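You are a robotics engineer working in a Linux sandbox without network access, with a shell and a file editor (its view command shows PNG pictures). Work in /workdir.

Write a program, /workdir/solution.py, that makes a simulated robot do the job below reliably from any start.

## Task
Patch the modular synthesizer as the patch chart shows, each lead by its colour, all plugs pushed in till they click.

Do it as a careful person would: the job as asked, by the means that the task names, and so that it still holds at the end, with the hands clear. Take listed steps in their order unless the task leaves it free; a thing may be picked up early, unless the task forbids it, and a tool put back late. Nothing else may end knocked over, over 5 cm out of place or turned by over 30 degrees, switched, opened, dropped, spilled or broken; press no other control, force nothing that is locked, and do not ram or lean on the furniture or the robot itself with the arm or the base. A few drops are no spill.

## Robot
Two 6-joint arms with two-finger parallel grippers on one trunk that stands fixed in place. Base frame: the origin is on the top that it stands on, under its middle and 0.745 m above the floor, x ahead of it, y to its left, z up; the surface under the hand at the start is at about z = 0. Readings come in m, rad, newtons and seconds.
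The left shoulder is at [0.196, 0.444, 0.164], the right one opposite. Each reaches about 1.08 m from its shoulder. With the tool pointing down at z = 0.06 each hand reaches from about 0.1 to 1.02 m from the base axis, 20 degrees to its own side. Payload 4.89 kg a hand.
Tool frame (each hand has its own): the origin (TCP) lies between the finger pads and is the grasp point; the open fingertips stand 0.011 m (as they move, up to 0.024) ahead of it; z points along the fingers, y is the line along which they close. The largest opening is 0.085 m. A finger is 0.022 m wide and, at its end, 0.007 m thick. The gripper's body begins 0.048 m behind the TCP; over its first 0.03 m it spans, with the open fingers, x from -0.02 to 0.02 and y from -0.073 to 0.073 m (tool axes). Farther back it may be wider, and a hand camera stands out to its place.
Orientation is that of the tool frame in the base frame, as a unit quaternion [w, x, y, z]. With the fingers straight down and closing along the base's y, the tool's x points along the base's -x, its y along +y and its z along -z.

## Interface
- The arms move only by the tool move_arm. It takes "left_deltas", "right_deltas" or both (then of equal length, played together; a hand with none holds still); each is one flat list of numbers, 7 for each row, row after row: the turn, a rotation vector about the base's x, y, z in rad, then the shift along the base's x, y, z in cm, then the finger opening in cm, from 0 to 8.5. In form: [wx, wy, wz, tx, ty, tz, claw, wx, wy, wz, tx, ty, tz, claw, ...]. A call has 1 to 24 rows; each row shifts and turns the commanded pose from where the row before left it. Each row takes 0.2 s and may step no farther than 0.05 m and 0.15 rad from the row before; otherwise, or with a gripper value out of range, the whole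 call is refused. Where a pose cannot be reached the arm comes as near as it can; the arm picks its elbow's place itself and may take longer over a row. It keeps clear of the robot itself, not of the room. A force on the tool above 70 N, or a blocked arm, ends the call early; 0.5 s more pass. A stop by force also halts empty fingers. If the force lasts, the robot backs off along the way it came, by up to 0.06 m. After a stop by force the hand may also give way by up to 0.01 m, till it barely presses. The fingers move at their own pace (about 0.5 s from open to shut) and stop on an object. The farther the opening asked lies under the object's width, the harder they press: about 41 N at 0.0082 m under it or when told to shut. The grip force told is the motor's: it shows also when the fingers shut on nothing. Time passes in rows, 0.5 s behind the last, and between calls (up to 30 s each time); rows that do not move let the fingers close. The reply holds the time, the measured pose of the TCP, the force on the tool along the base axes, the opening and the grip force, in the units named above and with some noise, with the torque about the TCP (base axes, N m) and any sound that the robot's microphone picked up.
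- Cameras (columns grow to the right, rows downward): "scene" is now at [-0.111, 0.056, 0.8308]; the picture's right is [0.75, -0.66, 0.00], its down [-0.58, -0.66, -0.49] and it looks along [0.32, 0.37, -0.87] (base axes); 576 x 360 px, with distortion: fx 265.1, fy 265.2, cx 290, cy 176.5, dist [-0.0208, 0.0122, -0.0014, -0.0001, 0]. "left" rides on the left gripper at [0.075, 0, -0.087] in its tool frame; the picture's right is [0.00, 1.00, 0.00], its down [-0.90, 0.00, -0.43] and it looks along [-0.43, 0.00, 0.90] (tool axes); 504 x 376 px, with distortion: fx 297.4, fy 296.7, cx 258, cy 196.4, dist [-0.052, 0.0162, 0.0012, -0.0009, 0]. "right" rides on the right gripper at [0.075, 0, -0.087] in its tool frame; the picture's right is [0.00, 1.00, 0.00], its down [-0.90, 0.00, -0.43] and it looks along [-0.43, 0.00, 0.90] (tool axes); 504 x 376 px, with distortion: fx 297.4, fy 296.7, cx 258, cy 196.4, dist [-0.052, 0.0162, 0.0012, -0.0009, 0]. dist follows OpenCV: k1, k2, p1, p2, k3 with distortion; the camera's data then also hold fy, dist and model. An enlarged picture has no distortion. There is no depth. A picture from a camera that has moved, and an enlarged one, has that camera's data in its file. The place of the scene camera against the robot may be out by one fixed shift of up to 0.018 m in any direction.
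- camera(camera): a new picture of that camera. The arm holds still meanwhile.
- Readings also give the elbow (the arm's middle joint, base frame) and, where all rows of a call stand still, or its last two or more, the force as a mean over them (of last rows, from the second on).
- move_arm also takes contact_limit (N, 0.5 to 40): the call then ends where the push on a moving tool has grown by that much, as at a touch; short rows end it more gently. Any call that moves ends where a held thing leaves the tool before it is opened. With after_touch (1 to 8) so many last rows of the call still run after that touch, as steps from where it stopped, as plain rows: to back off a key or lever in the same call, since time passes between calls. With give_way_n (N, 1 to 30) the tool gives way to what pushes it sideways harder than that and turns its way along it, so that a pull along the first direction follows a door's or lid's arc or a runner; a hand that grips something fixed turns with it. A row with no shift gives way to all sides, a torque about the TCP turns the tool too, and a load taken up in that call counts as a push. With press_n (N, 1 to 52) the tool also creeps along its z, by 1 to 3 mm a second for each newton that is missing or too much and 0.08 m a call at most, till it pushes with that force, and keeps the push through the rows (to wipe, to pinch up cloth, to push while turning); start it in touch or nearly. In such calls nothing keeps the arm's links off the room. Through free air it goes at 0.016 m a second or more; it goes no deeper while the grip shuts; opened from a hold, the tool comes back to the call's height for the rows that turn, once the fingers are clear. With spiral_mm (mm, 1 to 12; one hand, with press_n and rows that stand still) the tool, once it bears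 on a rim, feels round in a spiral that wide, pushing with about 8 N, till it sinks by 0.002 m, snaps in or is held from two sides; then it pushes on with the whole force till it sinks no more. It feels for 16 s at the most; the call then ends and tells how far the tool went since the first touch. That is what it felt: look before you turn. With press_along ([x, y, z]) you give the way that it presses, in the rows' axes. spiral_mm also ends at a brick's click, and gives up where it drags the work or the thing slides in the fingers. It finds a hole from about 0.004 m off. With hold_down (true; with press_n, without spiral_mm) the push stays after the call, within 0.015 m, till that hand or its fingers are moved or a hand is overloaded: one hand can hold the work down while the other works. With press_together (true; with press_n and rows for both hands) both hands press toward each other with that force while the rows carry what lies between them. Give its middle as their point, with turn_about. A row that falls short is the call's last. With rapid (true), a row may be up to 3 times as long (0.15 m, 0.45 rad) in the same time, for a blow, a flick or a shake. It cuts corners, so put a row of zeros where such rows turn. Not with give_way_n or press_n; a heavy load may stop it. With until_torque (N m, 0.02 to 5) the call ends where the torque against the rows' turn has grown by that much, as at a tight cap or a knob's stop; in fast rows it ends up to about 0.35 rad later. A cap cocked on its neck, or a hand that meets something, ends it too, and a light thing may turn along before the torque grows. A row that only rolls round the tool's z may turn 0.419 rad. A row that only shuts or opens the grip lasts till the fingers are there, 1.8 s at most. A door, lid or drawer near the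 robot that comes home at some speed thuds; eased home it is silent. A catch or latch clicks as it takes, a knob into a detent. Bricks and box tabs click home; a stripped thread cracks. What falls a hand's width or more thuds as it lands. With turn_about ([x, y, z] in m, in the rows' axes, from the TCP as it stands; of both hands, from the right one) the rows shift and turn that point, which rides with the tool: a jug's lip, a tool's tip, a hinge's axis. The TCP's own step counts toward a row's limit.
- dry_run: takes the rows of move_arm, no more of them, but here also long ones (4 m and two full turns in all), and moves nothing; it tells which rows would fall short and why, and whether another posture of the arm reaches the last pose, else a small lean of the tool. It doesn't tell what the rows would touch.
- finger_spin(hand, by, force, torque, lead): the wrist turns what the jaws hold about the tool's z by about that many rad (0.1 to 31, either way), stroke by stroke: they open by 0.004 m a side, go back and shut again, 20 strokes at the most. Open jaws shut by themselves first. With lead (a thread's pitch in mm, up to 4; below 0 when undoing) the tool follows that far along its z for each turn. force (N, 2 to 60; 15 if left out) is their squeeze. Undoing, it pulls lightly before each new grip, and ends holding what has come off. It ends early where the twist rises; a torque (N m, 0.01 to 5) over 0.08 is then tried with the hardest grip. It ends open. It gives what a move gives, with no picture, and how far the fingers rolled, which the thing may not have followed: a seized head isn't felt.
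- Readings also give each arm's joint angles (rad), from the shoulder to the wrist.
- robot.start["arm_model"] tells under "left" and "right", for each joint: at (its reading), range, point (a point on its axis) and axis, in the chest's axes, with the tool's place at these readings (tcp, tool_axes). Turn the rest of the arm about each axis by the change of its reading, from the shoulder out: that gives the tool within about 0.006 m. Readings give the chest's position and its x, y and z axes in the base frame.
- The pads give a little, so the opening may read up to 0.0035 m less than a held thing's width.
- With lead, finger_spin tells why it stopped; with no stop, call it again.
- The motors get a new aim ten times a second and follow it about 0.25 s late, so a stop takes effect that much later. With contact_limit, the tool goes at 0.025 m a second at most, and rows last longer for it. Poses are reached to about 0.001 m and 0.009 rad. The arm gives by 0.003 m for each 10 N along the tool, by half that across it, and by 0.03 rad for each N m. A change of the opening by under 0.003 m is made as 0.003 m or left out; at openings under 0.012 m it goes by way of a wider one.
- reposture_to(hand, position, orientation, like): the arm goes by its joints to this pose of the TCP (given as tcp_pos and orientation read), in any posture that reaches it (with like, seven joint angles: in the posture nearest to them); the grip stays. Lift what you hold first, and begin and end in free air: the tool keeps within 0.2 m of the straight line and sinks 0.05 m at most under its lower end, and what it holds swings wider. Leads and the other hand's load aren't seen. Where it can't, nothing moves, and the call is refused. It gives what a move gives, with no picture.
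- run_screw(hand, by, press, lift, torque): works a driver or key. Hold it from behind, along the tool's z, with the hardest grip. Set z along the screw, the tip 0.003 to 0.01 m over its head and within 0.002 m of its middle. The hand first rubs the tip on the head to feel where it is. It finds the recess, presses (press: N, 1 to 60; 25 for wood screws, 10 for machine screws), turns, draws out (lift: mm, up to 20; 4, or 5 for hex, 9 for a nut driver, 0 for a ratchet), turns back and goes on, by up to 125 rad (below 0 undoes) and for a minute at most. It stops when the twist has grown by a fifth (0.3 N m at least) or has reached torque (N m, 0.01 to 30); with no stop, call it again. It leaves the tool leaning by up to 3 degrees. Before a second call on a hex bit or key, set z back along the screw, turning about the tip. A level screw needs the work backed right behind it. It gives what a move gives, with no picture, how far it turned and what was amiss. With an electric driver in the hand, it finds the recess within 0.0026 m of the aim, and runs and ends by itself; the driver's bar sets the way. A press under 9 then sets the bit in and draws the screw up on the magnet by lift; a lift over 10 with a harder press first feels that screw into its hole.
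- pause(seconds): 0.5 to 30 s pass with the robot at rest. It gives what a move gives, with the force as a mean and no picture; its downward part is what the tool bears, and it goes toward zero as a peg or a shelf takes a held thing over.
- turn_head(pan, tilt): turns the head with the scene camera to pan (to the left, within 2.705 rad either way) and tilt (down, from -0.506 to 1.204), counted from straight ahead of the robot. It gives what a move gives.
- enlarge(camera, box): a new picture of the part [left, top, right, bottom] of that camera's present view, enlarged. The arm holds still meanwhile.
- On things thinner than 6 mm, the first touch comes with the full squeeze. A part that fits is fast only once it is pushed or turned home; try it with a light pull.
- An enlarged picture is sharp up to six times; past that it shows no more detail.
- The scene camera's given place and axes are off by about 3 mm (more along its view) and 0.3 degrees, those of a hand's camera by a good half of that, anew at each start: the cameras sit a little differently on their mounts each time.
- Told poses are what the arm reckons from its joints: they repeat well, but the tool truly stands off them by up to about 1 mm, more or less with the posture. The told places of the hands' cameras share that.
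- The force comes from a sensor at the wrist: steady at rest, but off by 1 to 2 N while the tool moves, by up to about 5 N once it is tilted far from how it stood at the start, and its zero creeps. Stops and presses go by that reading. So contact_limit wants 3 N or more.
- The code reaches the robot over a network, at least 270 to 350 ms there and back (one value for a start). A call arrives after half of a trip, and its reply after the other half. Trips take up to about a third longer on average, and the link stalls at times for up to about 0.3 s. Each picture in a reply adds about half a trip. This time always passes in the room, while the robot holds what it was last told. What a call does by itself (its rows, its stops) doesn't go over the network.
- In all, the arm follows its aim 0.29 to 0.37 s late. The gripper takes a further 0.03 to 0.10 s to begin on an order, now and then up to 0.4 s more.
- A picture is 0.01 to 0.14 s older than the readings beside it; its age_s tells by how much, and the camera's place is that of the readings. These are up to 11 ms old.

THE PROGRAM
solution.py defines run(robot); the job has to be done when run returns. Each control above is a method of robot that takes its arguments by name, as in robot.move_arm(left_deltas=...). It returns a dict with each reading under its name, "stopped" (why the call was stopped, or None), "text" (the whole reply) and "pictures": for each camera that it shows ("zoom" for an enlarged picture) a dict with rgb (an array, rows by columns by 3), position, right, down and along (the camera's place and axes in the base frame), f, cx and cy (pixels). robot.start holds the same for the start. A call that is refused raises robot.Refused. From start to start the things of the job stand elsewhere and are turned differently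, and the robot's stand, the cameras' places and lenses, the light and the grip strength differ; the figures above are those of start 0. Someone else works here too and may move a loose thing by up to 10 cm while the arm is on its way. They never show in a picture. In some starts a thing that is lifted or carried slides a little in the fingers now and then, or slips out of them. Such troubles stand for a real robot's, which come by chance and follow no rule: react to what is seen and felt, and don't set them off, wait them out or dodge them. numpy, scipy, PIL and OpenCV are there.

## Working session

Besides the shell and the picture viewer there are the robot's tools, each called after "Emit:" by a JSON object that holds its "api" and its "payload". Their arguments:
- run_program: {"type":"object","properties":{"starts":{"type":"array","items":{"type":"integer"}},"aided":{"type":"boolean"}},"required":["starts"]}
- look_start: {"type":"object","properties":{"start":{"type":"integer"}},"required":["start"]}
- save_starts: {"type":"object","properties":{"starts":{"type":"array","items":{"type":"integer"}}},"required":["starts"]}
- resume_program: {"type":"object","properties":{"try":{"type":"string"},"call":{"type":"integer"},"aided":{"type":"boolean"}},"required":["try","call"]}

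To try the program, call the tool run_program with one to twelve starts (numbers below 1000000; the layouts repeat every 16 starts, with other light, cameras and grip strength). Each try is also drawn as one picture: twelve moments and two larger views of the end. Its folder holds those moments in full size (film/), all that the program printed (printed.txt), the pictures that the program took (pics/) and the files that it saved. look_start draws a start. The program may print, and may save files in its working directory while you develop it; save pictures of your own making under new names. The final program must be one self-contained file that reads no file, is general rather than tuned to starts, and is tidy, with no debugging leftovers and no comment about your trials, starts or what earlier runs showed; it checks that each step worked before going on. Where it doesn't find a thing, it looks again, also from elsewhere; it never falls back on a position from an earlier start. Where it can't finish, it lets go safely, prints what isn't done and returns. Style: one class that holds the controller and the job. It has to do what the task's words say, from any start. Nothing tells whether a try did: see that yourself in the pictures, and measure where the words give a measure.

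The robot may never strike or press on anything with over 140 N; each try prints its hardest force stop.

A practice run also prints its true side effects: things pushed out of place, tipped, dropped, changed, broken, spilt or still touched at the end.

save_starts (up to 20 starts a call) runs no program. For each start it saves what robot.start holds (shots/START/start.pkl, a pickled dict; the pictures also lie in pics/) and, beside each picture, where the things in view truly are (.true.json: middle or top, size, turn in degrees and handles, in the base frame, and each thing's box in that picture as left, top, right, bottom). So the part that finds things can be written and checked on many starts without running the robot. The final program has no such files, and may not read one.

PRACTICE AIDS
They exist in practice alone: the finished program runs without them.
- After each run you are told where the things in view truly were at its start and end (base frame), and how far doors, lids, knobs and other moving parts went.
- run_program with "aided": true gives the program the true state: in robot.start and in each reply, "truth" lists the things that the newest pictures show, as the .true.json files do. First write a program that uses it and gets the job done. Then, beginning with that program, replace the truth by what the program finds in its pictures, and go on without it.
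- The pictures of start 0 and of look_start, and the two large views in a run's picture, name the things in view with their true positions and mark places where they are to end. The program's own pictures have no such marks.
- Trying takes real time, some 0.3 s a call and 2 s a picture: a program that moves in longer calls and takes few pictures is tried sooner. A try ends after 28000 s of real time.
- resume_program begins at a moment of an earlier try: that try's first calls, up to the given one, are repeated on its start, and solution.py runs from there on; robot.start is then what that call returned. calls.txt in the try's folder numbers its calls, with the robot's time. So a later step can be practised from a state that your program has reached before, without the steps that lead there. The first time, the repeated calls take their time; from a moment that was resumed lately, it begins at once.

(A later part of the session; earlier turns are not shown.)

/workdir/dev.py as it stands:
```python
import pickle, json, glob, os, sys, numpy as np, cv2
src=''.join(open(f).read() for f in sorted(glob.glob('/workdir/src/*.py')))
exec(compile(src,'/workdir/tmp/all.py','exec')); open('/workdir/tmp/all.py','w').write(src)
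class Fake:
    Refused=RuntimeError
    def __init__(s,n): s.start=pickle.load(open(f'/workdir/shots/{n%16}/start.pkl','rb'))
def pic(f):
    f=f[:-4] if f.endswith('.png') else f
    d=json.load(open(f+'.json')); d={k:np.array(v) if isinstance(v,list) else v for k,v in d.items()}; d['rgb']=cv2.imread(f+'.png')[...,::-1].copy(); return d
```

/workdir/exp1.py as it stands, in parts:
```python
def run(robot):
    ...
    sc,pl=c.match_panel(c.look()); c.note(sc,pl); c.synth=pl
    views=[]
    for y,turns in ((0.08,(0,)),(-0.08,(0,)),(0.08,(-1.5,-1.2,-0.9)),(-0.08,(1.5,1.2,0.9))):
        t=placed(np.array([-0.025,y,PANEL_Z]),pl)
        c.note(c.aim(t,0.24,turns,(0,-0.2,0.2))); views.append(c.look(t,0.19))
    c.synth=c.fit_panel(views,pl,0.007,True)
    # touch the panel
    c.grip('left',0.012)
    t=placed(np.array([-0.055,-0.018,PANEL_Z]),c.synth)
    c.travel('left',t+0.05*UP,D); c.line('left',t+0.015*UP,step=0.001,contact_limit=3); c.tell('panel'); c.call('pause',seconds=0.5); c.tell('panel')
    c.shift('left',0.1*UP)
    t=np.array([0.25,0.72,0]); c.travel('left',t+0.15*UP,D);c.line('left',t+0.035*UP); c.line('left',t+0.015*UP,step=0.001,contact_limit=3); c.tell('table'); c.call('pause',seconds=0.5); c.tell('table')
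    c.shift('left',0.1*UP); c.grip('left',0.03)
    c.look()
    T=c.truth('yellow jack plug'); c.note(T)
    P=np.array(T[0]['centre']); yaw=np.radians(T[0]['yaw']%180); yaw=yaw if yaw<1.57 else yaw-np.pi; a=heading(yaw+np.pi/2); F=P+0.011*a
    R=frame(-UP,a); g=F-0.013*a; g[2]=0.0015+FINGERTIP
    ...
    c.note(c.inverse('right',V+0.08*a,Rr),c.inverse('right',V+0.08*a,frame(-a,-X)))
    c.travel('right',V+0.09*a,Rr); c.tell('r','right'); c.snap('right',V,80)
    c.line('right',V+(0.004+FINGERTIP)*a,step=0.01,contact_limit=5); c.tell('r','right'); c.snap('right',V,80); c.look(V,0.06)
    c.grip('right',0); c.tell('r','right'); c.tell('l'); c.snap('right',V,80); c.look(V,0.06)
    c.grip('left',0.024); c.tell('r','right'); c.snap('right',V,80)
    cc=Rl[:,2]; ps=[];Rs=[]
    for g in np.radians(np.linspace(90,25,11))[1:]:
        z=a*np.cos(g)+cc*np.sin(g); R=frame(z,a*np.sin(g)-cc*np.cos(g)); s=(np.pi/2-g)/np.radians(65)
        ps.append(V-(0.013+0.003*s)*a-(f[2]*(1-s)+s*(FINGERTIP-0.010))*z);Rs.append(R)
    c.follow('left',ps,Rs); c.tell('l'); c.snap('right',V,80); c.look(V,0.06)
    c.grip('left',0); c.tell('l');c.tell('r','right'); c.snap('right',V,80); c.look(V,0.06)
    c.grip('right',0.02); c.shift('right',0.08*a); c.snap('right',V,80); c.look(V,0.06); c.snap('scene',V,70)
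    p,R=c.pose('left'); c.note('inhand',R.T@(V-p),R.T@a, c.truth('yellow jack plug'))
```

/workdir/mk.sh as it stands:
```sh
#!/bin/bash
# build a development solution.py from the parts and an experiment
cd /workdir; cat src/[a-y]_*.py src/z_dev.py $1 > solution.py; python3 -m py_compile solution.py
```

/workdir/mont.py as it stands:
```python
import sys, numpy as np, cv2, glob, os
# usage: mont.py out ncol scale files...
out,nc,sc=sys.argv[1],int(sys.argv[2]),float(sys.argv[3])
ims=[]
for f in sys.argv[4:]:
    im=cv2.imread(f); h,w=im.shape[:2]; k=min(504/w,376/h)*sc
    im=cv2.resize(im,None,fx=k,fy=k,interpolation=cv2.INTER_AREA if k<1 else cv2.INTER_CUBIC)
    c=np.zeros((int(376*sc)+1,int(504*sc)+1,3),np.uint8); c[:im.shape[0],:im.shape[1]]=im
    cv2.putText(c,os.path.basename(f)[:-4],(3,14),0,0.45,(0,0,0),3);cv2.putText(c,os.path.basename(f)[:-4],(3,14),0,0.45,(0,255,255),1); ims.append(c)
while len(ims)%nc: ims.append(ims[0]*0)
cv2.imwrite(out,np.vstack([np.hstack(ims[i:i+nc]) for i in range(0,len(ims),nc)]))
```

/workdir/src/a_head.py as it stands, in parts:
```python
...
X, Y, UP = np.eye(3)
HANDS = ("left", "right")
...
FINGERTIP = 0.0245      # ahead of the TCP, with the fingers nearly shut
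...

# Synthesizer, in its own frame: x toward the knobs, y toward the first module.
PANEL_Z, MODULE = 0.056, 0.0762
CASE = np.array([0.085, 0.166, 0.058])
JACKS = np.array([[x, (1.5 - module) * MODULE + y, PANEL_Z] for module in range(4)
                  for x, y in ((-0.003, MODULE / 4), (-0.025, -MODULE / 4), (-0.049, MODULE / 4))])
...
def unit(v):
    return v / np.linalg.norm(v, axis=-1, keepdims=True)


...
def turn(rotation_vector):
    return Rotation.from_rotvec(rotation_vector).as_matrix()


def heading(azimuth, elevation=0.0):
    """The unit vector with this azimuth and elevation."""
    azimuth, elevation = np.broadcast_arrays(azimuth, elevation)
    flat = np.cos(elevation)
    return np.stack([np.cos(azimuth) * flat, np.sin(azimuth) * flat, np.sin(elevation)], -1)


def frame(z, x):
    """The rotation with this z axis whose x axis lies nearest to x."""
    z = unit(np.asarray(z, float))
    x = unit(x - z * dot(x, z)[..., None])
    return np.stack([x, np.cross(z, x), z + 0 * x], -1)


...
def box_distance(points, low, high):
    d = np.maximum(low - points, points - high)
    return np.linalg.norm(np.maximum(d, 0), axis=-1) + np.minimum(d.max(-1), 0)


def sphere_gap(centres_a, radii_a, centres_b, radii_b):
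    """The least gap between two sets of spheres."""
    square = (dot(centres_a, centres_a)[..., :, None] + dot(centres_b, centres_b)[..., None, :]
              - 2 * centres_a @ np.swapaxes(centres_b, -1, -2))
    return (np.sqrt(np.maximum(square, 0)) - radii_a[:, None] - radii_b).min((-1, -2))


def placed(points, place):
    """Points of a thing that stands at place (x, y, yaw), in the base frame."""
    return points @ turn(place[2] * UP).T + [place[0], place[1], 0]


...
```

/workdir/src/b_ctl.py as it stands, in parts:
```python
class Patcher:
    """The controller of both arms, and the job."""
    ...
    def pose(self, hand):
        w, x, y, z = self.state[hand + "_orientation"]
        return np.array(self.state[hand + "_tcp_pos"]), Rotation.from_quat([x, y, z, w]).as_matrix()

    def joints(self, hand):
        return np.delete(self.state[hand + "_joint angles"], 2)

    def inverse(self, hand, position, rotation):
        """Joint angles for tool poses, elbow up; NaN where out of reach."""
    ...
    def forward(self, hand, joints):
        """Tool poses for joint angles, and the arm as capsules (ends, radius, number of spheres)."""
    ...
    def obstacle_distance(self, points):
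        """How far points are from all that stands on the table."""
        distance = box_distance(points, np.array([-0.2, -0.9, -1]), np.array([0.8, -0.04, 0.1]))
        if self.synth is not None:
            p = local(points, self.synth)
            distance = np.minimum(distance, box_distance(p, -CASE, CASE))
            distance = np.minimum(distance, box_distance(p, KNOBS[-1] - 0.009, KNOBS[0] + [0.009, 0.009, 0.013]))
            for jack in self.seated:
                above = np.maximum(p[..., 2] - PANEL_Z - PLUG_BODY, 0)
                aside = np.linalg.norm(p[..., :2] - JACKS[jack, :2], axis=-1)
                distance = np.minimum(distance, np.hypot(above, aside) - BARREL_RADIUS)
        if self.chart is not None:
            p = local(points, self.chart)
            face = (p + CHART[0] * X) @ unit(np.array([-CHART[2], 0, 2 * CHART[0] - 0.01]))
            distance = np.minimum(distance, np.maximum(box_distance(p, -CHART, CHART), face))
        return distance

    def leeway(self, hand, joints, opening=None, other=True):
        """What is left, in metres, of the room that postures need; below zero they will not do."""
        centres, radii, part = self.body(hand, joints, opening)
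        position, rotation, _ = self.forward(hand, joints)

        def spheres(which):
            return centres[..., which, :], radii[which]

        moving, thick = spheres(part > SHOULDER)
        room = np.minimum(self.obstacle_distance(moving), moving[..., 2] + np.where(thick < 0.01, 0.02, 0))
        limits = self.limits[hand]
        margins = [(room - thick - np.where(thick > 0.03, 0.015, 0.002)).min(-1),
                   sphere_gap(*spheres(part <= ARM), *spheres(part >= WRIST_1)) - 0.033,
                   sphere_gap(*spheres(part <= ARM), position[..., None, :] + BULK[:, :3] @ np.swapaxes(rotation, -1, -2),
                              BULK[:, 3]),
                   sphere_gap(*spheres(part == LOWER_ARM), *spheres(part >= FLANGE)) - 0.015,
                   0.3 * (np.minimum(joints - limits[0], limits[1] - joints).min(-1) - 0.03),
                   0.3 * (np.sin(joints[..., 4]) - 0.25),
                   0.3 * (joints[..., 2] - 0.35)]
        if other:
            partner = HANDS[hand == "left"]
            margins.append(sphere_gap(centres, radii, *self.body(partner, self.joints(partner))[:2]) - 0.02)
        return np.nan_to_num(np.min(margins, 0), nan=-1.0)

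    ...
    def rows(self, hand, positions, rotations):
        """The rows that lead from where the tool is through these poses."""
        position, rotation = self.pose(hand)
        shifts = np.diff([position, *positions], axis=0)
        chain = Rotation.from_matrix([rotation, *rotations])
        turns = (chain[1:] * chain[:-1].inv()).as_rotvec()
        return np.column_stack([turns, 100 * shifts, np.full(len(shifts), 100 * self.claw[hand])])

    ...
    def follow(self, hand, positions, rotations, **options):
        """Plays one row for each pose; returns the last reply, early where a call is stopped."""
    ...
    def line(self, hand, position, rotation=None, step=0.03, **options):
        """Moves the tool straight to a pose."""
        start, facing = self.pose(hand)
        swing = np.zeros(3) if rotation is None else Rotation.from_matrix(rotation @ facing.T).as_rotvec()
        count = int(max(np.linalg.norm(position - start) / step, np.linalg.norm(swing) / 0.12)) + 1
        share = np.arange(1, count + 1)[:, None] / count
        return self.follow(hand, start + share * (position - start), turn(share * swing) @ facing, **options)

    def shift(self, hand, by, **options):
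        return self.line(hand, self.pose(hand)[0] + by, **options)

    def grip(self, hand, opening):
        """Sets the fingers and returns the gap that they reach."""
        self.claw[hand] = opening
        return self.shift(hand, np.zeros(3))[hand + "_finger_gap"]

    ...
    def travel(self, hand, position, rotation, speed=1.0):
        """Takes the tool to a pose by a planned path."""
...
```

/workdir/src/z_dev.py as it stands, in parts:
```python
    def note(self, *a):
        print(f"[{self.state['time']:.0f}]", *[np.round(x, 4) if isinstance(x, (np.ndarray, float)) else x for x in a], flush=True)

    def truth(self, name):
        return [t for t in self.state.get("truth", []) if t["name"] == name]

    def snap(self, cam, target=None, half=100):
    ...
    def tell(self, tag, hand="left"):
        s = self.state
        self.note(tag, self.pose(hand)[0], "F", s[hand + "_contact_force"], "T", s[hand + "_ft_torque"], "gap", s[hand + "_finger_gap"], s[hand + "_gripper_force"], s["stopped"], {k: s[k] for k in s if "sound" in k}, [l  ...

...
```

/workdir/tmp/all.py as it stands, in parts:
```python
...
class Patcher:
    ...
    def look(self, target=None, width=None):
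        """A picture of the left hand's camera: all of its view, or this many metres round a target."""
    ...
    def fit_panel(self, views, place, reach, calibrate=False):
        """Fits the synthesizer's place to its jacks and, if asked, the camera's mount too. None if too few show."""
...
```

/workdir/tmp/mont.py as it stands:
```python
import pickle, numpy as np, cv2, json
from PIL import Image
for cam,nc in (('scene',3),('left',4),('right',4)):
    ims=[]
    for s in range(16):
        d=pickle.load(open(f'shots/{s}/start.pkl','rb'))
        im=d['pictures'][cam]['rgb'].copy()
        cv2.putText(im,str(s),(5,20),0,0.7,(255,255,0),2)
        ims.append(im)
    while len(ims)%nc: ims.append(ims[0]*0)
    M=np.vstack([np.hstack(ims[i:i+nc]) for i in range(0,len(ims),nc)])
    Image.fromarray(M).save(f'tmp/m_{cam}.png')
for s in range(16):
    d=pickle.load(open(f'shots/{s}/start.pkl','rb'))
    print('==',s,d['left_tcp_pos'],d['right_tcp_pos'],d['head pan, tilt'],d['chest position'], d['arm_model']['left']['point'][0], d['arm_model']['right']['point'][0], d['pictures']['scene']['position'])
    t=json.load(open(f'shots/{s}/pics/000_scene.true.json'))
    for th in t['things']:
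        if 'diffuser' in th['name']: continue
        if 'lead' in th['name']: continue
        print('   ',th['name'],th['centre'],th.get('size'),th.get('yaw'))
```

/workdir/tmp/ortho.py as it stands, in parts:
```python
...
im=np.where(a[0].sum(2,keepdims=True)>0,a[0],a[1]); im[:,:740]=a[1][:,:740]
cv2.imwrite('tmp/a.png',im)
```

Emit:
{"api": "run_program", "payload": {"starts": [6], "aided": true}}

```text
start 6: the program crashed; ended at 27 s after 20 calls; force stops 0; side effects: none; picture: runs/008_start6/film.png
truly, at the start (base frame, m): red synthesizer lead middle [0.091, 0.71, 0.003]; red jack plug middle [0.112, 0.804, 0.006], turned 153.0 degrees; yellow synthesizer lead middle [0.346, 0.701, 0.003]; yellow jack plug middle [0.315, 0.793, 0.006], turned -177.0 degrees; yellow jack plug middle [0.367, 0.796, 0.006], turned -176.0 degrees; blue synthesizer lead middle [0.1, 0.186, 0.003]; green synthesizer lead middle [0.343, 0.194, 0.003]; modular synthesizer middle [0.265, 0.47, 0.034], turned -75.0 degrees; patch chart middle [0.512, 0.398, 0.133], turned -88.0 degrees; longest diffuser block middle [0.315, -0.075, 0.048], turned -90.0 degrees; medium diffuser block middle [0.39, -0.15, 0.026], turned -90.0 degrees; long diffuser block middle [0.24, -0.075, 0.037], turned -90.0 degrees; medium diffuser block middle [0.315, -0.15, 0.026], turned -90.0 degrees; long diffuser block middle [0.39, -0.225, 0.037], turned -90.0 degrees; long diffuser block middle [0.24, -0.15, 0.037], turned -90.0 degrees; medium diffuser block middle [0.315, -0.225, 0.026], turned -90.0 degrees
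truly, at the end (base frame, m): red synthesizer lead middle [0.091, 0.71, 0.003]; red jack plug middle [0.112, 0.804, 0.006], turned 153.0 degrees; yellow synthesizer lead middle [0.346, 0.701, 0.003]; yellow jack plug middle [0.315, 0.793, 0.006], turned -177.0 degrees; yellow jack plug middle [0.367, 0.796, 0.006], turned -176.0 degrees; blue synthesizer lead middle [0.1, 0.186, 0.003]; green synthesizer lead middle [0.343, 0.194, 0.003]; modular synthesizer middle [0.265, 0.47, 0.034], turned -75.0 degrees; patch chart middle [0.512, 0.398, 0.133], turned -88.0 degrees; longest diffuser block middle [0.315, -0.075, 0.048], turned -90.0 degrees; medium diffuser block middle [0.39, -0.15, 0.026], turned -90.0 degrees; long diffuser block middle [0.39, -0.225, 0.037], turned -90.0 degrees
[2] 0.89008397 [0.2646 0.4678 0.2618]
[5] True
[8] True
[8] refused 0.019 [-1.3433 -0.9832  2.442   1.4588  1.5708 -2.8433]
[14] True
[14] refused 0.0154 [-0.6266 -0.9238  2.4353  1.5115  1.5708  0.8734]
[14] refused 0.0154 [-0.6266 -0.9238  2.4353  1.5115  1.5708  0.8734]
[14] refused 0.0154 [-0.6266 -0.9238  2.4353  1.5115  1.5708  0.8734]
[24] True
[24] panel [263.6513 469.8178 259.0523   0.2981  -0.28    -2.4542   0.4637   0.8461  -2.2751] 25 25 0.0853
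Traceback (most recent call last):
  File "solution.py", line 497, in run
    c.travel('left',t+0.05*UP,D); c.line('left',t+0.015*UP,step=0.001,contact_limit=3); c.tell('panel'); c.call('pause',seconds=0.5); c.tell('panel')
    ~~~~~~~~^^^^^^^^^^^^^^^^^^^^
  File "solution.py", line 336, in travel
    raise NoWay(f"a pose is out of the {hand} arm's reach")
<run_path>.NoWay: a pose is out of the left arm's reach
```

```bash
cd /workdir; cat > exp2.py <<'E'
import pickle,time
def run(robot):
    c=Patcher(robot); D=frame(-UP,-X)
    c.line('left',np.array([0.36,0.55,0.33]),D); c.line('right',np.array([0.5,-0.3,0.4]),D); c.grip('left',0.02)
    rng=np.random.default_rng(1); out=[]; t0=time.time()
    q0=c.joints('left')
    while len(out)<400:
        p=np.array([0.06,0.42,0])+heading(rng.uniform(-1.7,1.7))*rng.uniform(0.17,0.34)+UP*rng.uniform(0.02,0.3)
        R=turn(heading(rng.uniform(-3.2,3.2))*rng.uniform(0,0.6))@turn(UP*rng.uniform(-3.2,3.2))@D
        q=c.inverse('left',p,R); lw=c.leeway('left',q)
        if not 0<lw: continue
        if q[1]>-0.6 and lw>0.015: continue
        path=np.linspace(q0,q,13)
        if c.leeway('left',path).min()<min(lw,0.01)-0.001: continue
        o=robot.dry_run(left_deltas=c.rows('left',*c.forward('left',path[1:])[:2]).ravel().tolist())
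        out.append((path,o['text']))
    pickle.dump(out,open('dry.pkl','wb'))
E
./mk.sh exp2.py
```

```text
(no output)
```

Emit:
{"api": "run_program", "payload": {"starts": [6], "aided": true}}

```text
start 6: the program ran to its end; ended at 148 s after 403 calls; force stops 0; side effects: none; picture: runs/009_start6/film.png
truly, at the start (base frame, m): red synthesizer lead middle [0.091, 0.71, 0.003]; red jack plug middle [0.112, 0.804, 0.006], turned 153.0 degrees; yellow synthesizer lead middle [0.346, 0.701, 0.003]; yellow jack plug middle [0.315, 0.793, 0.006], turned -177.0 degrees; yellow jack plug middle [0.367, 0.796, 0.006], turned -176.0 degrees; blue synthesizer lead middle [0.1, 0.186, 0.003]; green synthesizer lead middle [0.343, 0.194, 0.003]; modular synthesizer middle [0.265, 0.47, 0.034], turned -75.0 degrees; patch chart middle [0.512, 0.398, 0.133], turned -88.0 degrees; longest diffuser block middle [0.315, -0.075, 0.048], turned -90.0 degrees; medium diffuser block middle [0.39, -0.15, 0.026], turned -90.0 degrees; long diffuser block middle [0.24, -0.075, 0.037], turned -90.0 degrees; medium diffuser block middle [0.315, -0.15, 0.026], turned -90.0 degrees; long diffuser block middle [0.39, -0.225, 0.037], turned -90.0 degrees; long diffuser block middle [0.24, -0.15, 0.037], turned -90.0 degrees; medium diffuser block middle [0.315, -0.225, 0.026], turned -90.0 degrees
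truly, at the end (base frame, m): red synthesizer lead middle [0.091, 0.71, 0.003]; red jack plug middle [0.112, 0.804, 0.006], turned 153.0 degrees; yellow synthesizer lead middle [0.346, 0.701, 0.003]; yellow jack plug middle [0.315, 0.793, 0.006], turned -177.0 degrees; yellow jack plug middle [0.367, 0.796, 0.006], turned -176.0 degrees; blue synthesizer lead middle [0.1, 0.186, 0.003]; green synthesizer lead middle [0.343, 0.194, 0.003]; patch chart middle [0.512, 0.398, 0.133], turned -88.0 degrees; modular synthesizer middle [0.265, 0.47, 0.034], turned -75.0 degrees; leaflet middle [0.589, -0.38, 0.133], turned -90.0 degrees; long diffuser block middle [0.39, -0.225, 0.037], turned -90.0 degrees; medium diffuser block middle [0.39, -0.15, 0.026], turned -90.0 degrees; medium diffuser block middle [0.315, -0.225, 0.026], turned -90.0 degrees; diffuser board middle [0.35, -0.38, 0.015], turned -90.0 degrees; medium diffuser block middle [0.315, -0.15, 0.026], turned -90.0 degrees
```

```bash
cd /workdir; cat > tmp/dry3.py <<'E'
import sys,re; sys.path.insert(0,'/workdir')
from dev import *
c=Patcher(Fake(6)); out=pickle.load(open(sorted(glob.glob('runs/*/dry.pkl'))[-1],'rb'))
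im=np.full((500,900,3),255,np.uint8); import collections; cnt=collections.Counter()
for path,t in out:
    bad='short' in t
    q=path[-1]; cv2.circle(im,(int((q[0]+2.8)*200),int((q[1]+1.5)*300)),3,(0,0,255) if bad else (0,160,0),-1)
    if bad: cnt[re.search(r'\(row \d+: ([^;]*)',t).group(1)]+=1
for a in np.arange(-2.5,1.6,0.5): cv2.putText(im,str(a),(int((a+2.8)*200),490),0,0.4,0)
for a in np.arange(-1.4,0.1,0.2): cv2.putText(im,str(round(a,1)),(0,int((a+1.5)*300)),0,0.4,0)
print(cnt); cv2.imwrite('tmp/a.png',im)
E
python3 tmp/dry3.py
```

```text
Counter({"the arm would meet the robot's body": 8})
```

View /workdir/tmp/a.png

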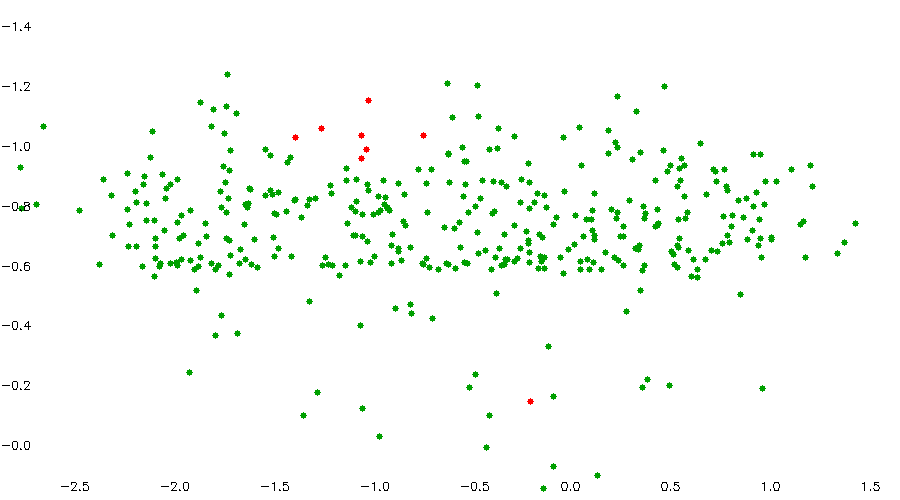

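```bash
cd /workdir; python3 - <<'E'
s=open('src/b_ctl.py').read()
s=s.replace("""        distance = box_distance(points, np.array([-0.2, -0.9, -1]), np.array([0.8, -0.04, 0.1]))
""","""        distance = np.min([box_distance(points, *corners) for corners in KEEP_OUT], 0)
""").replace("""                   0.3 * (np.minimum(joints""","""                   sphere_gap(moving, thick, MAST[:, :3], MAST[:, 3]),
                   0.3 * (np.minimum(joints""")
open('src/b_ctl.py','w').write(s)
s=open('src/a_head.py').read()
s=s.replace('''
# Synthesizer, in''','''MAST = np.array([[-0.18 * z, 0, z, 0.075] for z in np.arange(0.05, 0.9, 0.05)])
# The right half of the table holds other people's things: boxes (low, high) that the arms stay out of.
KEEP_OUT = np.array([[[0.15, -0.9, -1], [0.8, -0.04, 0.1]], [[0.5, -0.9, -1], [0.8, -0.08, 0.27]]])

# Synthesizer, in''',1)
open('src/a_head.py','w').write(s)
E
python3 - <<'E'
from dev import *
c=Patcher(Fake(6)); out=pickle.load(open('runs/009_start6/dry.pkl','rb'))
print([(round(float(c.leeway('left',p,0.02,False).min()),3)) for p,t in out if 'short' in t], sum(c.leeway('left',p,0.02,False).min()<0 for p,t in out))
az=np.radians(np.arange(-180,180,15))
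print(' '*14,''.join(f'{int(abs(a)/15)%10}' for a in np.arange(-180,180,15)))
for syn,cha in (((0.265,0.416,-0.1),(0.521,0.384,0.2)),((0.266,0.486,0),(0.481,0.549,0.07)),((0.288,0.407,0),(0.503,0.457,0.07))):
  c.synth=np.array(syn);c.chart=np.array(cha);c.seated={}
  for j in (0,3,1,6,4,9,10,7):
    s=''
    for g in (20,28,36):
        g=np.radians(g);z=-UP*np.cos(g)-heading(az)*np.sin(g);R=frame(z,-UP)
        ok=np.ones(len(az),bool)
        for h in (0,0.03):
            p=placed(JACKS[j],c.synth)+(0.016+h)*UP-0.0145*z
            ok&=c.leeway('left',c.inverse('left',p,R),0.02,False)>0
        s+=''.join('#' if o else '.' for o in ok)+'  '
    print(j,placed(JACKS[j],c.synth)[:2].round(2),s); c.seated[j]=1
E
```

```text
[-0.102, -0.067, -0.046, -0.068, -0.042, 0.001, -0.055, -0.072] 55
               210987654321012345678901
0 [0.28 0.55] ........................  ........................  ........................  
3 [0.27 0.47] ........................  ........................  ........................  
1 [0.25 0.51] ........................  ........................  ........................  
6 [0.26 0.4 ] ........................  ........................  ........................  
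4 [0.24 0.44] ........................  ........................  ........................  
9 [0.25 0.32] ........................  ........................  ........................  
10 [0.23 0.29] ........................  ........................  ........................  
7 [0.23 0.36] ........................  ........................  ........................  
0 [0.26 0.62] ........................  ........................  ........................  
3 [0.26 0.54] ........................  ........................  ........................  
1 [0.24 0.58] ........................  ........................  ........................  
6 [0.26 0.47] ........................  ........................  ........................  
4 [0.24 0.51] ........................  ........................  ........................  
9 [0.26 0.39] ........................  ........................  ........................  
10 [0.24 0.35] ........................  ........................  ........................  
7 [0.24 0.43] ........................  ........................  ........................  
0 [0.28 0.54] ........................  ........................  ........................  
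3 [0.28 0.46] ........................  ........................  ........................  
1 [0.26 0.5 ] ........................  ........................  ........................  
6 [0.28 0.39] ........................  ........................  ........................  
4 [0.26 0.43] ........................  ........................  ........................  
9 [0.28 0.31] ........................  ........................  ........................  
10 [0.26 0.27] ........................  ........................  ........................  
7 [0.26 0.35] ........................  ........................  ........................  
```

```bash
cd /workdir; sed -i 's/CASE = np.array(\[0.085, 0.166, 0.058\])/CASE = np.array([0.085, 0.166, PANEL_Z])/' src/a_head.py; cat > tmp/feas.py <<'E'
import sys; sys.path.insert(0,'/workdir')
from dev import *
c=Patcher(Fake(6))
az=np.radians(np.arange(-180,180,15))
print(' '*13,''.join(f'{int(abs(a)/15)%10}' for a in np.arange(-180,180,15)))
for syn,cha in (((0.265,0.416,-0.1),(0.521,0.384,0.2)),((0.266,0.486,0),(0.481,0.549,0.07)),((0.288,0.407,0),(0.503,0.457,0.07))):
  c.synth=np.array(syn);c.chart=np.array(cha);c.seated={}
  for j in (0,3,1,6,9,4,10,7):
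    s=''
    for g in (20,28,36):
        g=np.radians(g);z=-UP*np.cos(g)-heading(az)*np.sin(g);R=frame(z,-UP)
        ok=np.ones(len(az),bool)
        for h in (0,0.03):
            p=placed(JACKS[j],c.synth)+(0.019+h)*UP-0.0165*z
            ok&=c.leeway('left',c.inverse('left',p,R),0.02,False)>0
        s+=''.join('#' if o else '.' for o in ok)+'  '
    print(f'{j:2d}',placed(JACKS[j],c.synth)[:2].round(2),s); c.seated[j]=1
E
python3 tmp/feas.py
```

```text
              210987654321012345678901
 0 [0.28 0.55] .......#########.#####..  .......#########..####..  .......#########..###...  
 3 [0.27 0.47] .......########..#......  .......########..##.....  .......########..##.....  
 1 [0.25 0.51] ........########..#.....  ........########..#.....  ........##....##........  
 6 [0.26 0.4 ] .....#########..........  ......########..#.......  ......########..#.......  
 9 [0.25 0.32] ....#########.##........  ....########..##........  ....########..##........  
 4 [0.24 0.44] .......########.........  .......########.........  .......###....#.........  
10 [0.23 0.29] ...#########.##.........  ...#########.##.........  ...########...#.........  
 7 [0.23 0.36] .....#########..........  .....########...........  ......####..............  
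 0 [0.26 0.62] ##....###########.######  .......##########.######  ........########..######  
 3 [0.26 0.54] .......#########..####..  .......#########..###...  ........########..###...  
 1 [0.24 0.58] ........#########.#####.  ........#########.####..  ........##.....##....#..  
 6 [0.26 0.47] .......########..#......  .......########..#......  .......########..##.....  
 9 [0.26 0.39] .....#########.#........  .....#########..#.......  .....#########..#.......  
 4 [0.24 0.51] .........#######........  ........########..#.....  ........##.....#........  
10 [0.24 0.35] .....########...........  .....########...........  .....#######...#........  
 7 [0.24 0.43] .......########.........  .......########.........  .......###..............  
 0 [0.28 0.54] ......##########.#####..  .......#########.#####..  .......#########.####...  
 3 [0.28 0.46] ......#########.###.....  ......#########.###.....  ......#########..##.....  
 1 [0.26 0.5 ] .......#########.##.....  .......#########.##.....  .......###..............  
 6 [0.28 0.39] .....#########.###......  .....#########.###......  .....########..###......  
 9 [0.28 0.31] ...#########..####......  ...#########..####......  ....########..###.......  
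 4 [0.26 0.43] ......#########.#.......  ......########..#.......  .......###.......#......  
10 [0.26 0.27] ..##########.#####......  ...########..####.......  ...########....##.......  
 7 [0.26 0.35] ....#########..#........  .....########..#........  .......###.....##.......  
```

```bash
cd /workdir; python3 - <<'E'
s=open('exp1.py').read()
s=s.replace("t=placed(np.array([-0.055,-0.018,PANEL_Z]),c.synth)","t=placed(np.array([0.005,0.105,PANEL_Z]),c.synth)").replace("c.travel('left',t+0.05*UP,D); c.line('left',t+0.015*UP,","c.travel('left',t+0.035*UP,frame(-UP,Y)); c.line('left',t+0.015*UP,")
s=s.replace("ps.append(V-(0.013+0.003*s)*a-(f[2]*(1-s)+s*(FINGERTIP-0.010))*z)","ps.append(V-(0.013+0.006*s)*a-(f[2]*(1-s)+s*(FINGERTIP-0.008))*z)")
open('exp1.py','w').write(s)
E
./mk.sh exp1.py
```

```text
(no output)
```

Emit:
{"api": "run_program", "payload": {"starts": [6], "aided": true}}

```text
start 6: the program ran to its end; ended at 106 s after 65 calls; force stops 0; side effects: modlead yellow a is still touched; picture: runs/010_start6/film.png
truly, at the start (base frame, m): red synthesizer lead middle [0.091, 0.71, 0.003]; red jack plug middle [0.112, 0.804, 0.006], turned 153.0 degrees; yellow synthesizer lead middle [0.346, 0.701, 0.003]; yellow jack plug middle [0.315, 0.793, 0.006], turned -177.0 degrees; yellow jack plug middle [0.367, 0.796, 0.006], turned -176.0 degrees; blue synthesizer lead middle [0.1, 0.186, 0.003]; green synthesizer lead middle [0.343, 0.194, 0.003]; modular synthesizer middle [0.265, 0.47, 0.034], turned -75.0 degrees; patch chart middle [0.512, 0.398, 0.133], turned -88.0 degrees; longest diffuser block middle [0.315, -0.075, 0.048], turned -90.0 degrees; medium diffuser block middle [0.39, -0.15, 0.026], turned -90.0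 degrees; long diffuser block middle [0.24, -0.075, 0.037], turned -90.0 degrees; medium diffuser block middle [0.315, -0.15, 0.026], turned -90.0 degrees; long diffuser block middle [0.39, -0.225, 0.037], turned -90.0 degrees; long diffuser block middle [0.24, -0.15, 0.037], turned -90.0 degrees; medium diffuser block middle [0.315, -0.225, 0.026], turned -90.0 degrees
truly, at the end (base frame, m): red synthesizer lead middle [0.091, 0.71, 0.003]; red jack plug middle [0.112, 0.804, 0.006], turned 153.0 degrees; red jack plug middle [0.158, 0.78, 0.006], turned -28.0 degrees; yellow synthesizer lead middle [0.361, 0.649, 0.149]; yellow jack plug middle [0.33, 0.551, 0.258], turned -89.0 degrees; yellow jack plug middle [0.361, 0.742, 0.019], turned -122.0 degrees; blue synthesizer lead middle [0.1, 0.186, 0.003]; green synthesizer lead middle [0.343, 0.194, 0.003]; modular synthesizer middle [0.265, 0.47, 0.034], turned -75.0 degrees; patch chart middle [0.512, 0.398, 0.133], turned -88.0 degrees
pose now lies on the row's line, as far along as the tool got {} ["stopped in row 14 (left hand): the force on the tool changed by as much as was asked; the commanded pose now lies on the row's line, as far along as the tool got"]
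[42] panel [0.2419 0.5731 0.0795] F [0.1, 0.2, 0.7] T [-0.04, 0.02, 0.02] gap 0.0124 0.1 None {} []
[53] table [0.2503 0.7201 0.0246] F [0.3, -0.1, 1.0] T [0.02, 0.03, 0.02] gap 0.0124 0.1 stopped in row 13 (left hand): the force on the tool changed by as much as was asked; the commanded pose now lies on the row's line, as far along as the tool got {} ["stopped in row 13 (left hand): the force on the tool changed by as much as was asked; the commanded pose now lies on the row's line, as far along as the tool got"]
[54] table [0.2503 0.7201 0.0246] F [0.0, -0.2, 0.8] T [0.03, 0.0, 0.02] gap 0.0124 0.0 None {} []
[57] [{'name': 'yellow jack plug', 'centre': [0.315, 0.793, 0.006], 'size': [0.012, 0.012, 0.05], 'yaw': -177.0, 'tilt': 90, 'foot_top_z': [0.0, 0.012]}, {'name': 'yellow jack plug', 'centre': [0.367, 0.796, 0.006], 'size': [0.012, 0.012, 0.05], 'yaw': -176.0, 'tilt': 90, 'foot_top_z': [0.0, 0.012]}]
[65] grip [0.3152 0.7907 0.0258] F [-0.2, -0.3, 0.8] T [0.03, -0.03, 0.02] gap 0.0119 36.8 None {} []
[77] [ 0.979   0.9143  1.2333  3.5382  0.9865 -1.6709] [0.979  0.9143 1.2333 3.5382 0.9865 1.4707]
[85] r [0.3292 0.4513 0.2737] F [0.3, 2.7, -0.5] T [0.13, -0.06, -0.03] gap 0.02 0.1 None {} []
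[89] r [0.3309 0.5116 0.2645] F [-0.2, 2.4, -0.5] T [0.1, -0.07, -0.1] gap 0.02 0.0 None {} []
[92] r [0.3309 0.5115 0.2642] F [0.2, 2.4, -0.1] T [0.0, -0.06, -0.08] gap 0.0035 32.6 None {} []
[92] l [0.3295 0.5567 0.2773] F [-0.5, 0.8, 1.2] T [-0.12, -0.06, 0.01] gap 0.0119 36.8 None {} []
[94] r [0.3308 0.5115 0.2645] F [0.2, 2.5, -0.1] T [0.02, -0.05, -0.07] gap 0.0035 32.2 None {} []
[98] l [0.3306 0.5748 0.2614] F [-1.8, -2.7, -1.7] T [-0.1, -0.16, 0.34] gap 0.0243 0.0 None {} []
[100] l [0.3303 0.5747 0.2614] F [-2.7, -1.9, -1.7] T [-0.11, -0.17, 0.31] gap 0.0119 36.8 None {} []
[100] r [0.3311 0.5115 0.2644] F [0.9, 2.9, -0.3] T [0.03, -0.06, -0.09] gap 0.0035 32.2 None {} []
[104] inhand [0.0083 0.0006 0.0336] [0.4195 0.0019 0.9077] [{'name': 'yellow jack plug', 'centre': [0.33, 0.551, 0.258], 'size': [0.012, 0.012, 0.05], 'yaw': -89.0, 'tilt': 99, 'foot_top_z': [0.249, 0.268]}, {'name': 'yellow jack plug', 'centre': [0.361, 0.742, 0.019], 'size': [0.012, 0.012, 0.05], 'yaw': -122.0, 'tilt': 43, 'foot_top_z': [-0.005, 0.042]}]
```

```bash
cd /workdir; P=runs/010_start6/pics; F=$(ls $P/*.png | tail -16); python3 mont.py tmp/a.png 4 0.8 $F
```

```text
(no output)
```

View /workdir/tmp/a.png

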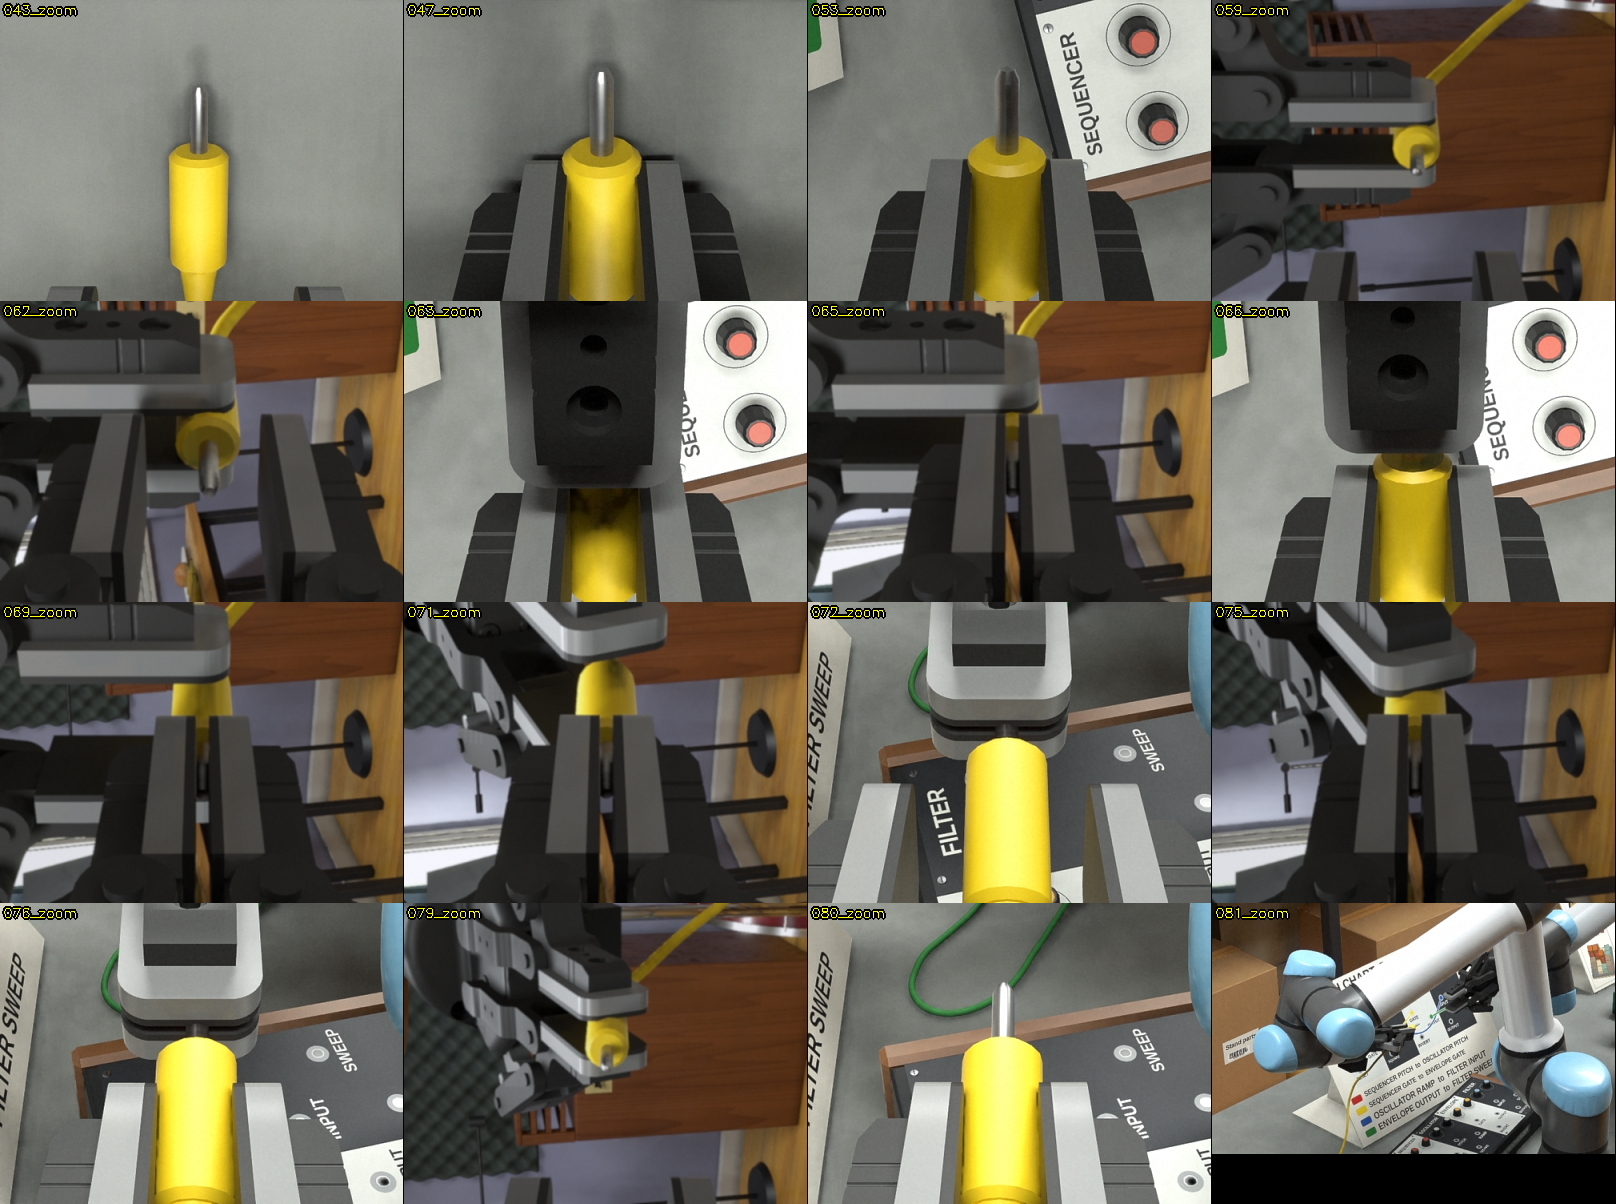

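```bash
cd /workdir; sed -i 's/PANEL_Z, MODULE = 0.056/PANEL_Z, MODULE = 0.055/' src/a_head.py; cat >> src/z_dev.py <<'E'
import pickle
def resumed(robot, n):
    full = pickle.load(open(f'/workdir/shots/{n % 16}/start.pkl', 'rb'))
    class Shim:
        Refused = robot.Refused
        start = full
        def __getattr__(s, k): return getattr(robot, k)
    c = Patcher(Shim()); c.state.update(robot.start)
    for h in HANDS: c.claw[h] = 0.0 if c.state[h + '_gripper_force'] > 10 else min(0.085, c.state[h + '_finger_gap'])
    return c
E
python3 - <<'E'
s=open('/workdir/src/z_dev.py').read()
s=s.replace('''s["stopped"], {k: s[k] for k in s if "sound" in k}, [l for''','''[l[:200] for''')
open('/workdir/src/z_dev.py','w').write(s)
E
cat > exp3.py <<'E'
def run(robot):
    c=resumed(robot,6); c.chart=np.array([0.512,0.398,np.radians(2)]); c.synth=np.array([0.26365,0.46982,0.25905]); c.eye_error=np.array([0.2981,-0.28,-1.5,0.4637,0.8461,-2.2751])/1000
    f=np.array([0.0083,0.0,0.0336]);a=unit(np.array([0.4195,0,0.9077]))
    c.travel('right',np.array([0.33,0.25,0.3]),c.pose('right')[1])
    J=placed(JACKS[1],c.synth); R=frame(-UP,heading(0.6))@frame(a,X).T
    c.travel('left',J+0.06*UP-R@f,R); c.look(J,0.15)
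    c.line('left',J+0.019*UP-R@f,R); v=c.look(J+0.01*UP,0.05); c.tell('hover')
    pl=c.fit_panel([c.look(J,0.2)],c.synth,0.004); c.note(c.truth('yellow jack plug')[0]['centre'],J)
    for k in range(16):
        c.line('left',J+(0.015-0.0011*k)*UP-R@f,R) if k==0 else c.follow('left',[c.pose('left')[0]-0.0013*UP]+[c.pose('left')[0]-0.0013*UP]*2,[c.pose('left')[1]]*3)
        p,Rr=c.pose('left'); c.note(k,((p+Rr@f-J)*1000).round(1),c.state['left_contact_force'],c.state['left_ft_torque'],[l[:200] for l in c.state["text"].split("\n") if not l.startswith(("left", "right", "chest", "head", "time"))],[k for k in c.state if 'sound' in k])
        if k%4==3: c.look(J+0.01*UP,0.05)
        if c.state['left_contact_force'][2]>35: break
    c.note(c.truth('yellow jack plug')[0])
    c.grip('left',0.022); c.look(J+0.01*UP,0.05); c.shift('left',-0.08*R[:,2]); c.shift('left',0.1*UP); c.look(); c.snap('scene',J,60); c.snap('right')
E
./mk.sh exp3.py
```

```text
(no output)
```

Emit:
{"api": "resume_program", "payload": {"try": "010_start6", "call": 65, "aided": true}}

```text
start 6: the program ran to its end; ended at 151 s after 35 calls; force stops 0; side effects: none; picture: runs/011_start6/film.png
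truly, at the start (base frame, m): red synthesizer lead middle [0.091, 0.71, 0.003]; red jack plug middle [0.112, 0.804, 0.006], turned 153.0 degrees; yellow synthesizer lead middle [0.346, 0.701, 0.003]; yellow jack plug middle [0.315, 0.793, 0.006], turned -177.0 degrees; yellow jack plug middle [0.367, 0.796, 0.006], turned -176.0 degrees; blue synthesizer lead middle [0.1, 0.186, 0.003]; green synthesizer lead middle [0.343, 0.194, 0.003]; modular synthesizer middle [0.265, 0.47, 0.034], turned -75.0 degrees; patch chart middle [0.512, 0.398, 0.133], turned -88.0 degrees; longest diffuser block middle [0.315, -0.075, 0.048], turned -90.0 degrees; medium diffuser block middle [0.39, -0.15, 0.026], turned -90.0 degrees; long diffuser block middle [0.24, -0.075, 0.037], turned -90.0 degrees; medium diffuser block middle [0.315, -0.15, 0.026], turned -90.0 degrees; long diffuser block middle [0.39, -0.225, 0.037], turned -90.0 degrees; long diffuser block middle [0.24, -0.15, 0.037], turned -90.0 degrees; medium diffuser block middle [0.315, -0.225, 0.026], turned -90.0 degrees
truly, at the end (base frame, m): red synthesizer lead middle [0.091, 0.71, 0.003]; red jack plug middle [0.112, 0.804, 0.006], turned 153.0 degrees; red jack plug middle [0.158, 0.78, 0.006], turned -28.0 degrees; yellow synthesizer lead middle [0.21, 0.639, 0.057]; yellow jack plug middle [0.215, 0.555, 0.066], turned -165.0 degrees; yellow jack plug middle [0.31, 0.719, 0.008], turned 104.0 degrees; blue synthesizer lead middle [0.1, 0.186, 0.003]; blue jack plug middle [0.172, 0.121, 0.006], turned -147.0 degrees; green synthesizer lead middle [0.343, 0.194, 0.003]; modular synthesizer middle [0.265, 0.47, 0.034], turned -75.0 degrees; patch chart middle [0.512, 0.398, 0.133], turned -88.0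 degrees; longest diffuser block middle [0.315, -0.075, 0.048], turned -90.0 degrees; long diffuser block middle [0.24, -0.075, 0.037], turned -90.0 degrees
[115] hover [0.2209 0.5593 0.1082] F [0.0, -0.7, 0.5] T [0.05, -0.05, 0.0] gap 0.0116 37.1 ['4.86 times; it has an f, cx and cy of its own']
[115] panel [263.5728 469.127  260.3303] 7 7 0.1059
[115] [0.215, 0.555, 0.086] [0.2151 0.5555 0.055 ]
[118] 0 [-0.5  0.4 14.8] [0.5, -0.5, 1.4] [0.06, -0.04, -0.01] [] []
[119] 1 [-0.4  0.8 14. ] [0.6, -0.7, 1.1] [0.08, -0.02, -0.02] [] []
[121] 2 [-0.5  0.8 13. ] [0.2, -0.9, 0.8] [0.09, -0.05, -0.02] [] []
[122] 3 [-0.5  0.7 12.5] [-0.5, -1.7, 4.5] [0.03, -0.03, -0.01] [] []
[124] 4 [-0.9 -0.2 10.2] [-1.3, -3.6, 2.5] [0.02, -0.1, -0.01] [] []
[126] 5 [-0.6  0.   9.1] [-2.4, -4.2, 3.7] [-0.03, 0.06, -0.01] [] []
[128] 6 [-0.5 -0.3  7.7] [-1.1, -2.5, 3.3] [0.07, -0.06, -0.01] [] []
[129] 7 [-0.5 -0.1  6.9] [-2.5, -3.2, 3.5] [0.03, 0.0, -0.01] [] []
[131] 8 [-0.7 -0.3  5.8] [-1.0, -2.0, 5.7] [-0.03, 0.02, -0.01] [] []
[133] 9 [-0.7 -0.4  5.3] [-1.1, -2.6, 6.6] [0.04, 0.0, -0.02] [] []
[134] 10 [-0.4 -0.3  4.5] [-0.9, -2.8, 8.3] [-0.04, 0.09, -0.01] [] []
[136] 11 [-0.5 -0.2  4. ] [-2.1, -3.3, 10.3] [-0.1, 0.01, 0.02] [] []
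[138] 12 [-0.4 -0.3  2. ] [-1.2, -3.8, 9.4] [-0.02, 0.07, -0.02] [] []
[140] 13 [-0.5 -0.2  0.2] [-1.5, -3.8, 8.8] [-0.01, 0.05, -0.02] ['heard: snap'] []
[141] 14 [-0.5 -0.1 -0.2] [-1.5, -3.9, 9.6] [-0.01, 0.07, -0.02] [] []
[143] 15 [-0.4  0.  -0.2] [-2.5, -5.0, 14.6] [-0.09, 0.08, 0.01] [] []
[143] {'name': 'yellow jack plug', 'centre': [0.215, 0.555, 0.066], 'size': [0.012, 0.012, 0.05], 'yaw': -165.0, 'tilt': 1, 'foot_top_z': [0.041, 0.091]}
```

```bash
cd /workdir; P=runs/011_start6/pics; F=$(ls $P/*.png | tail -11); python3 mont.py tmp/a.png 4 0.8 $F; ls runs/011_start6/film | tr '\n' ' '
```

```text
00_0s.png 01_11s.png 02_23s.png 03_35s.png 04_48s.png 05_58s.png 06_83s.png 07_94s.png 08_105s.png 09_121s.png 10_134s.png 11_151s.png 
```

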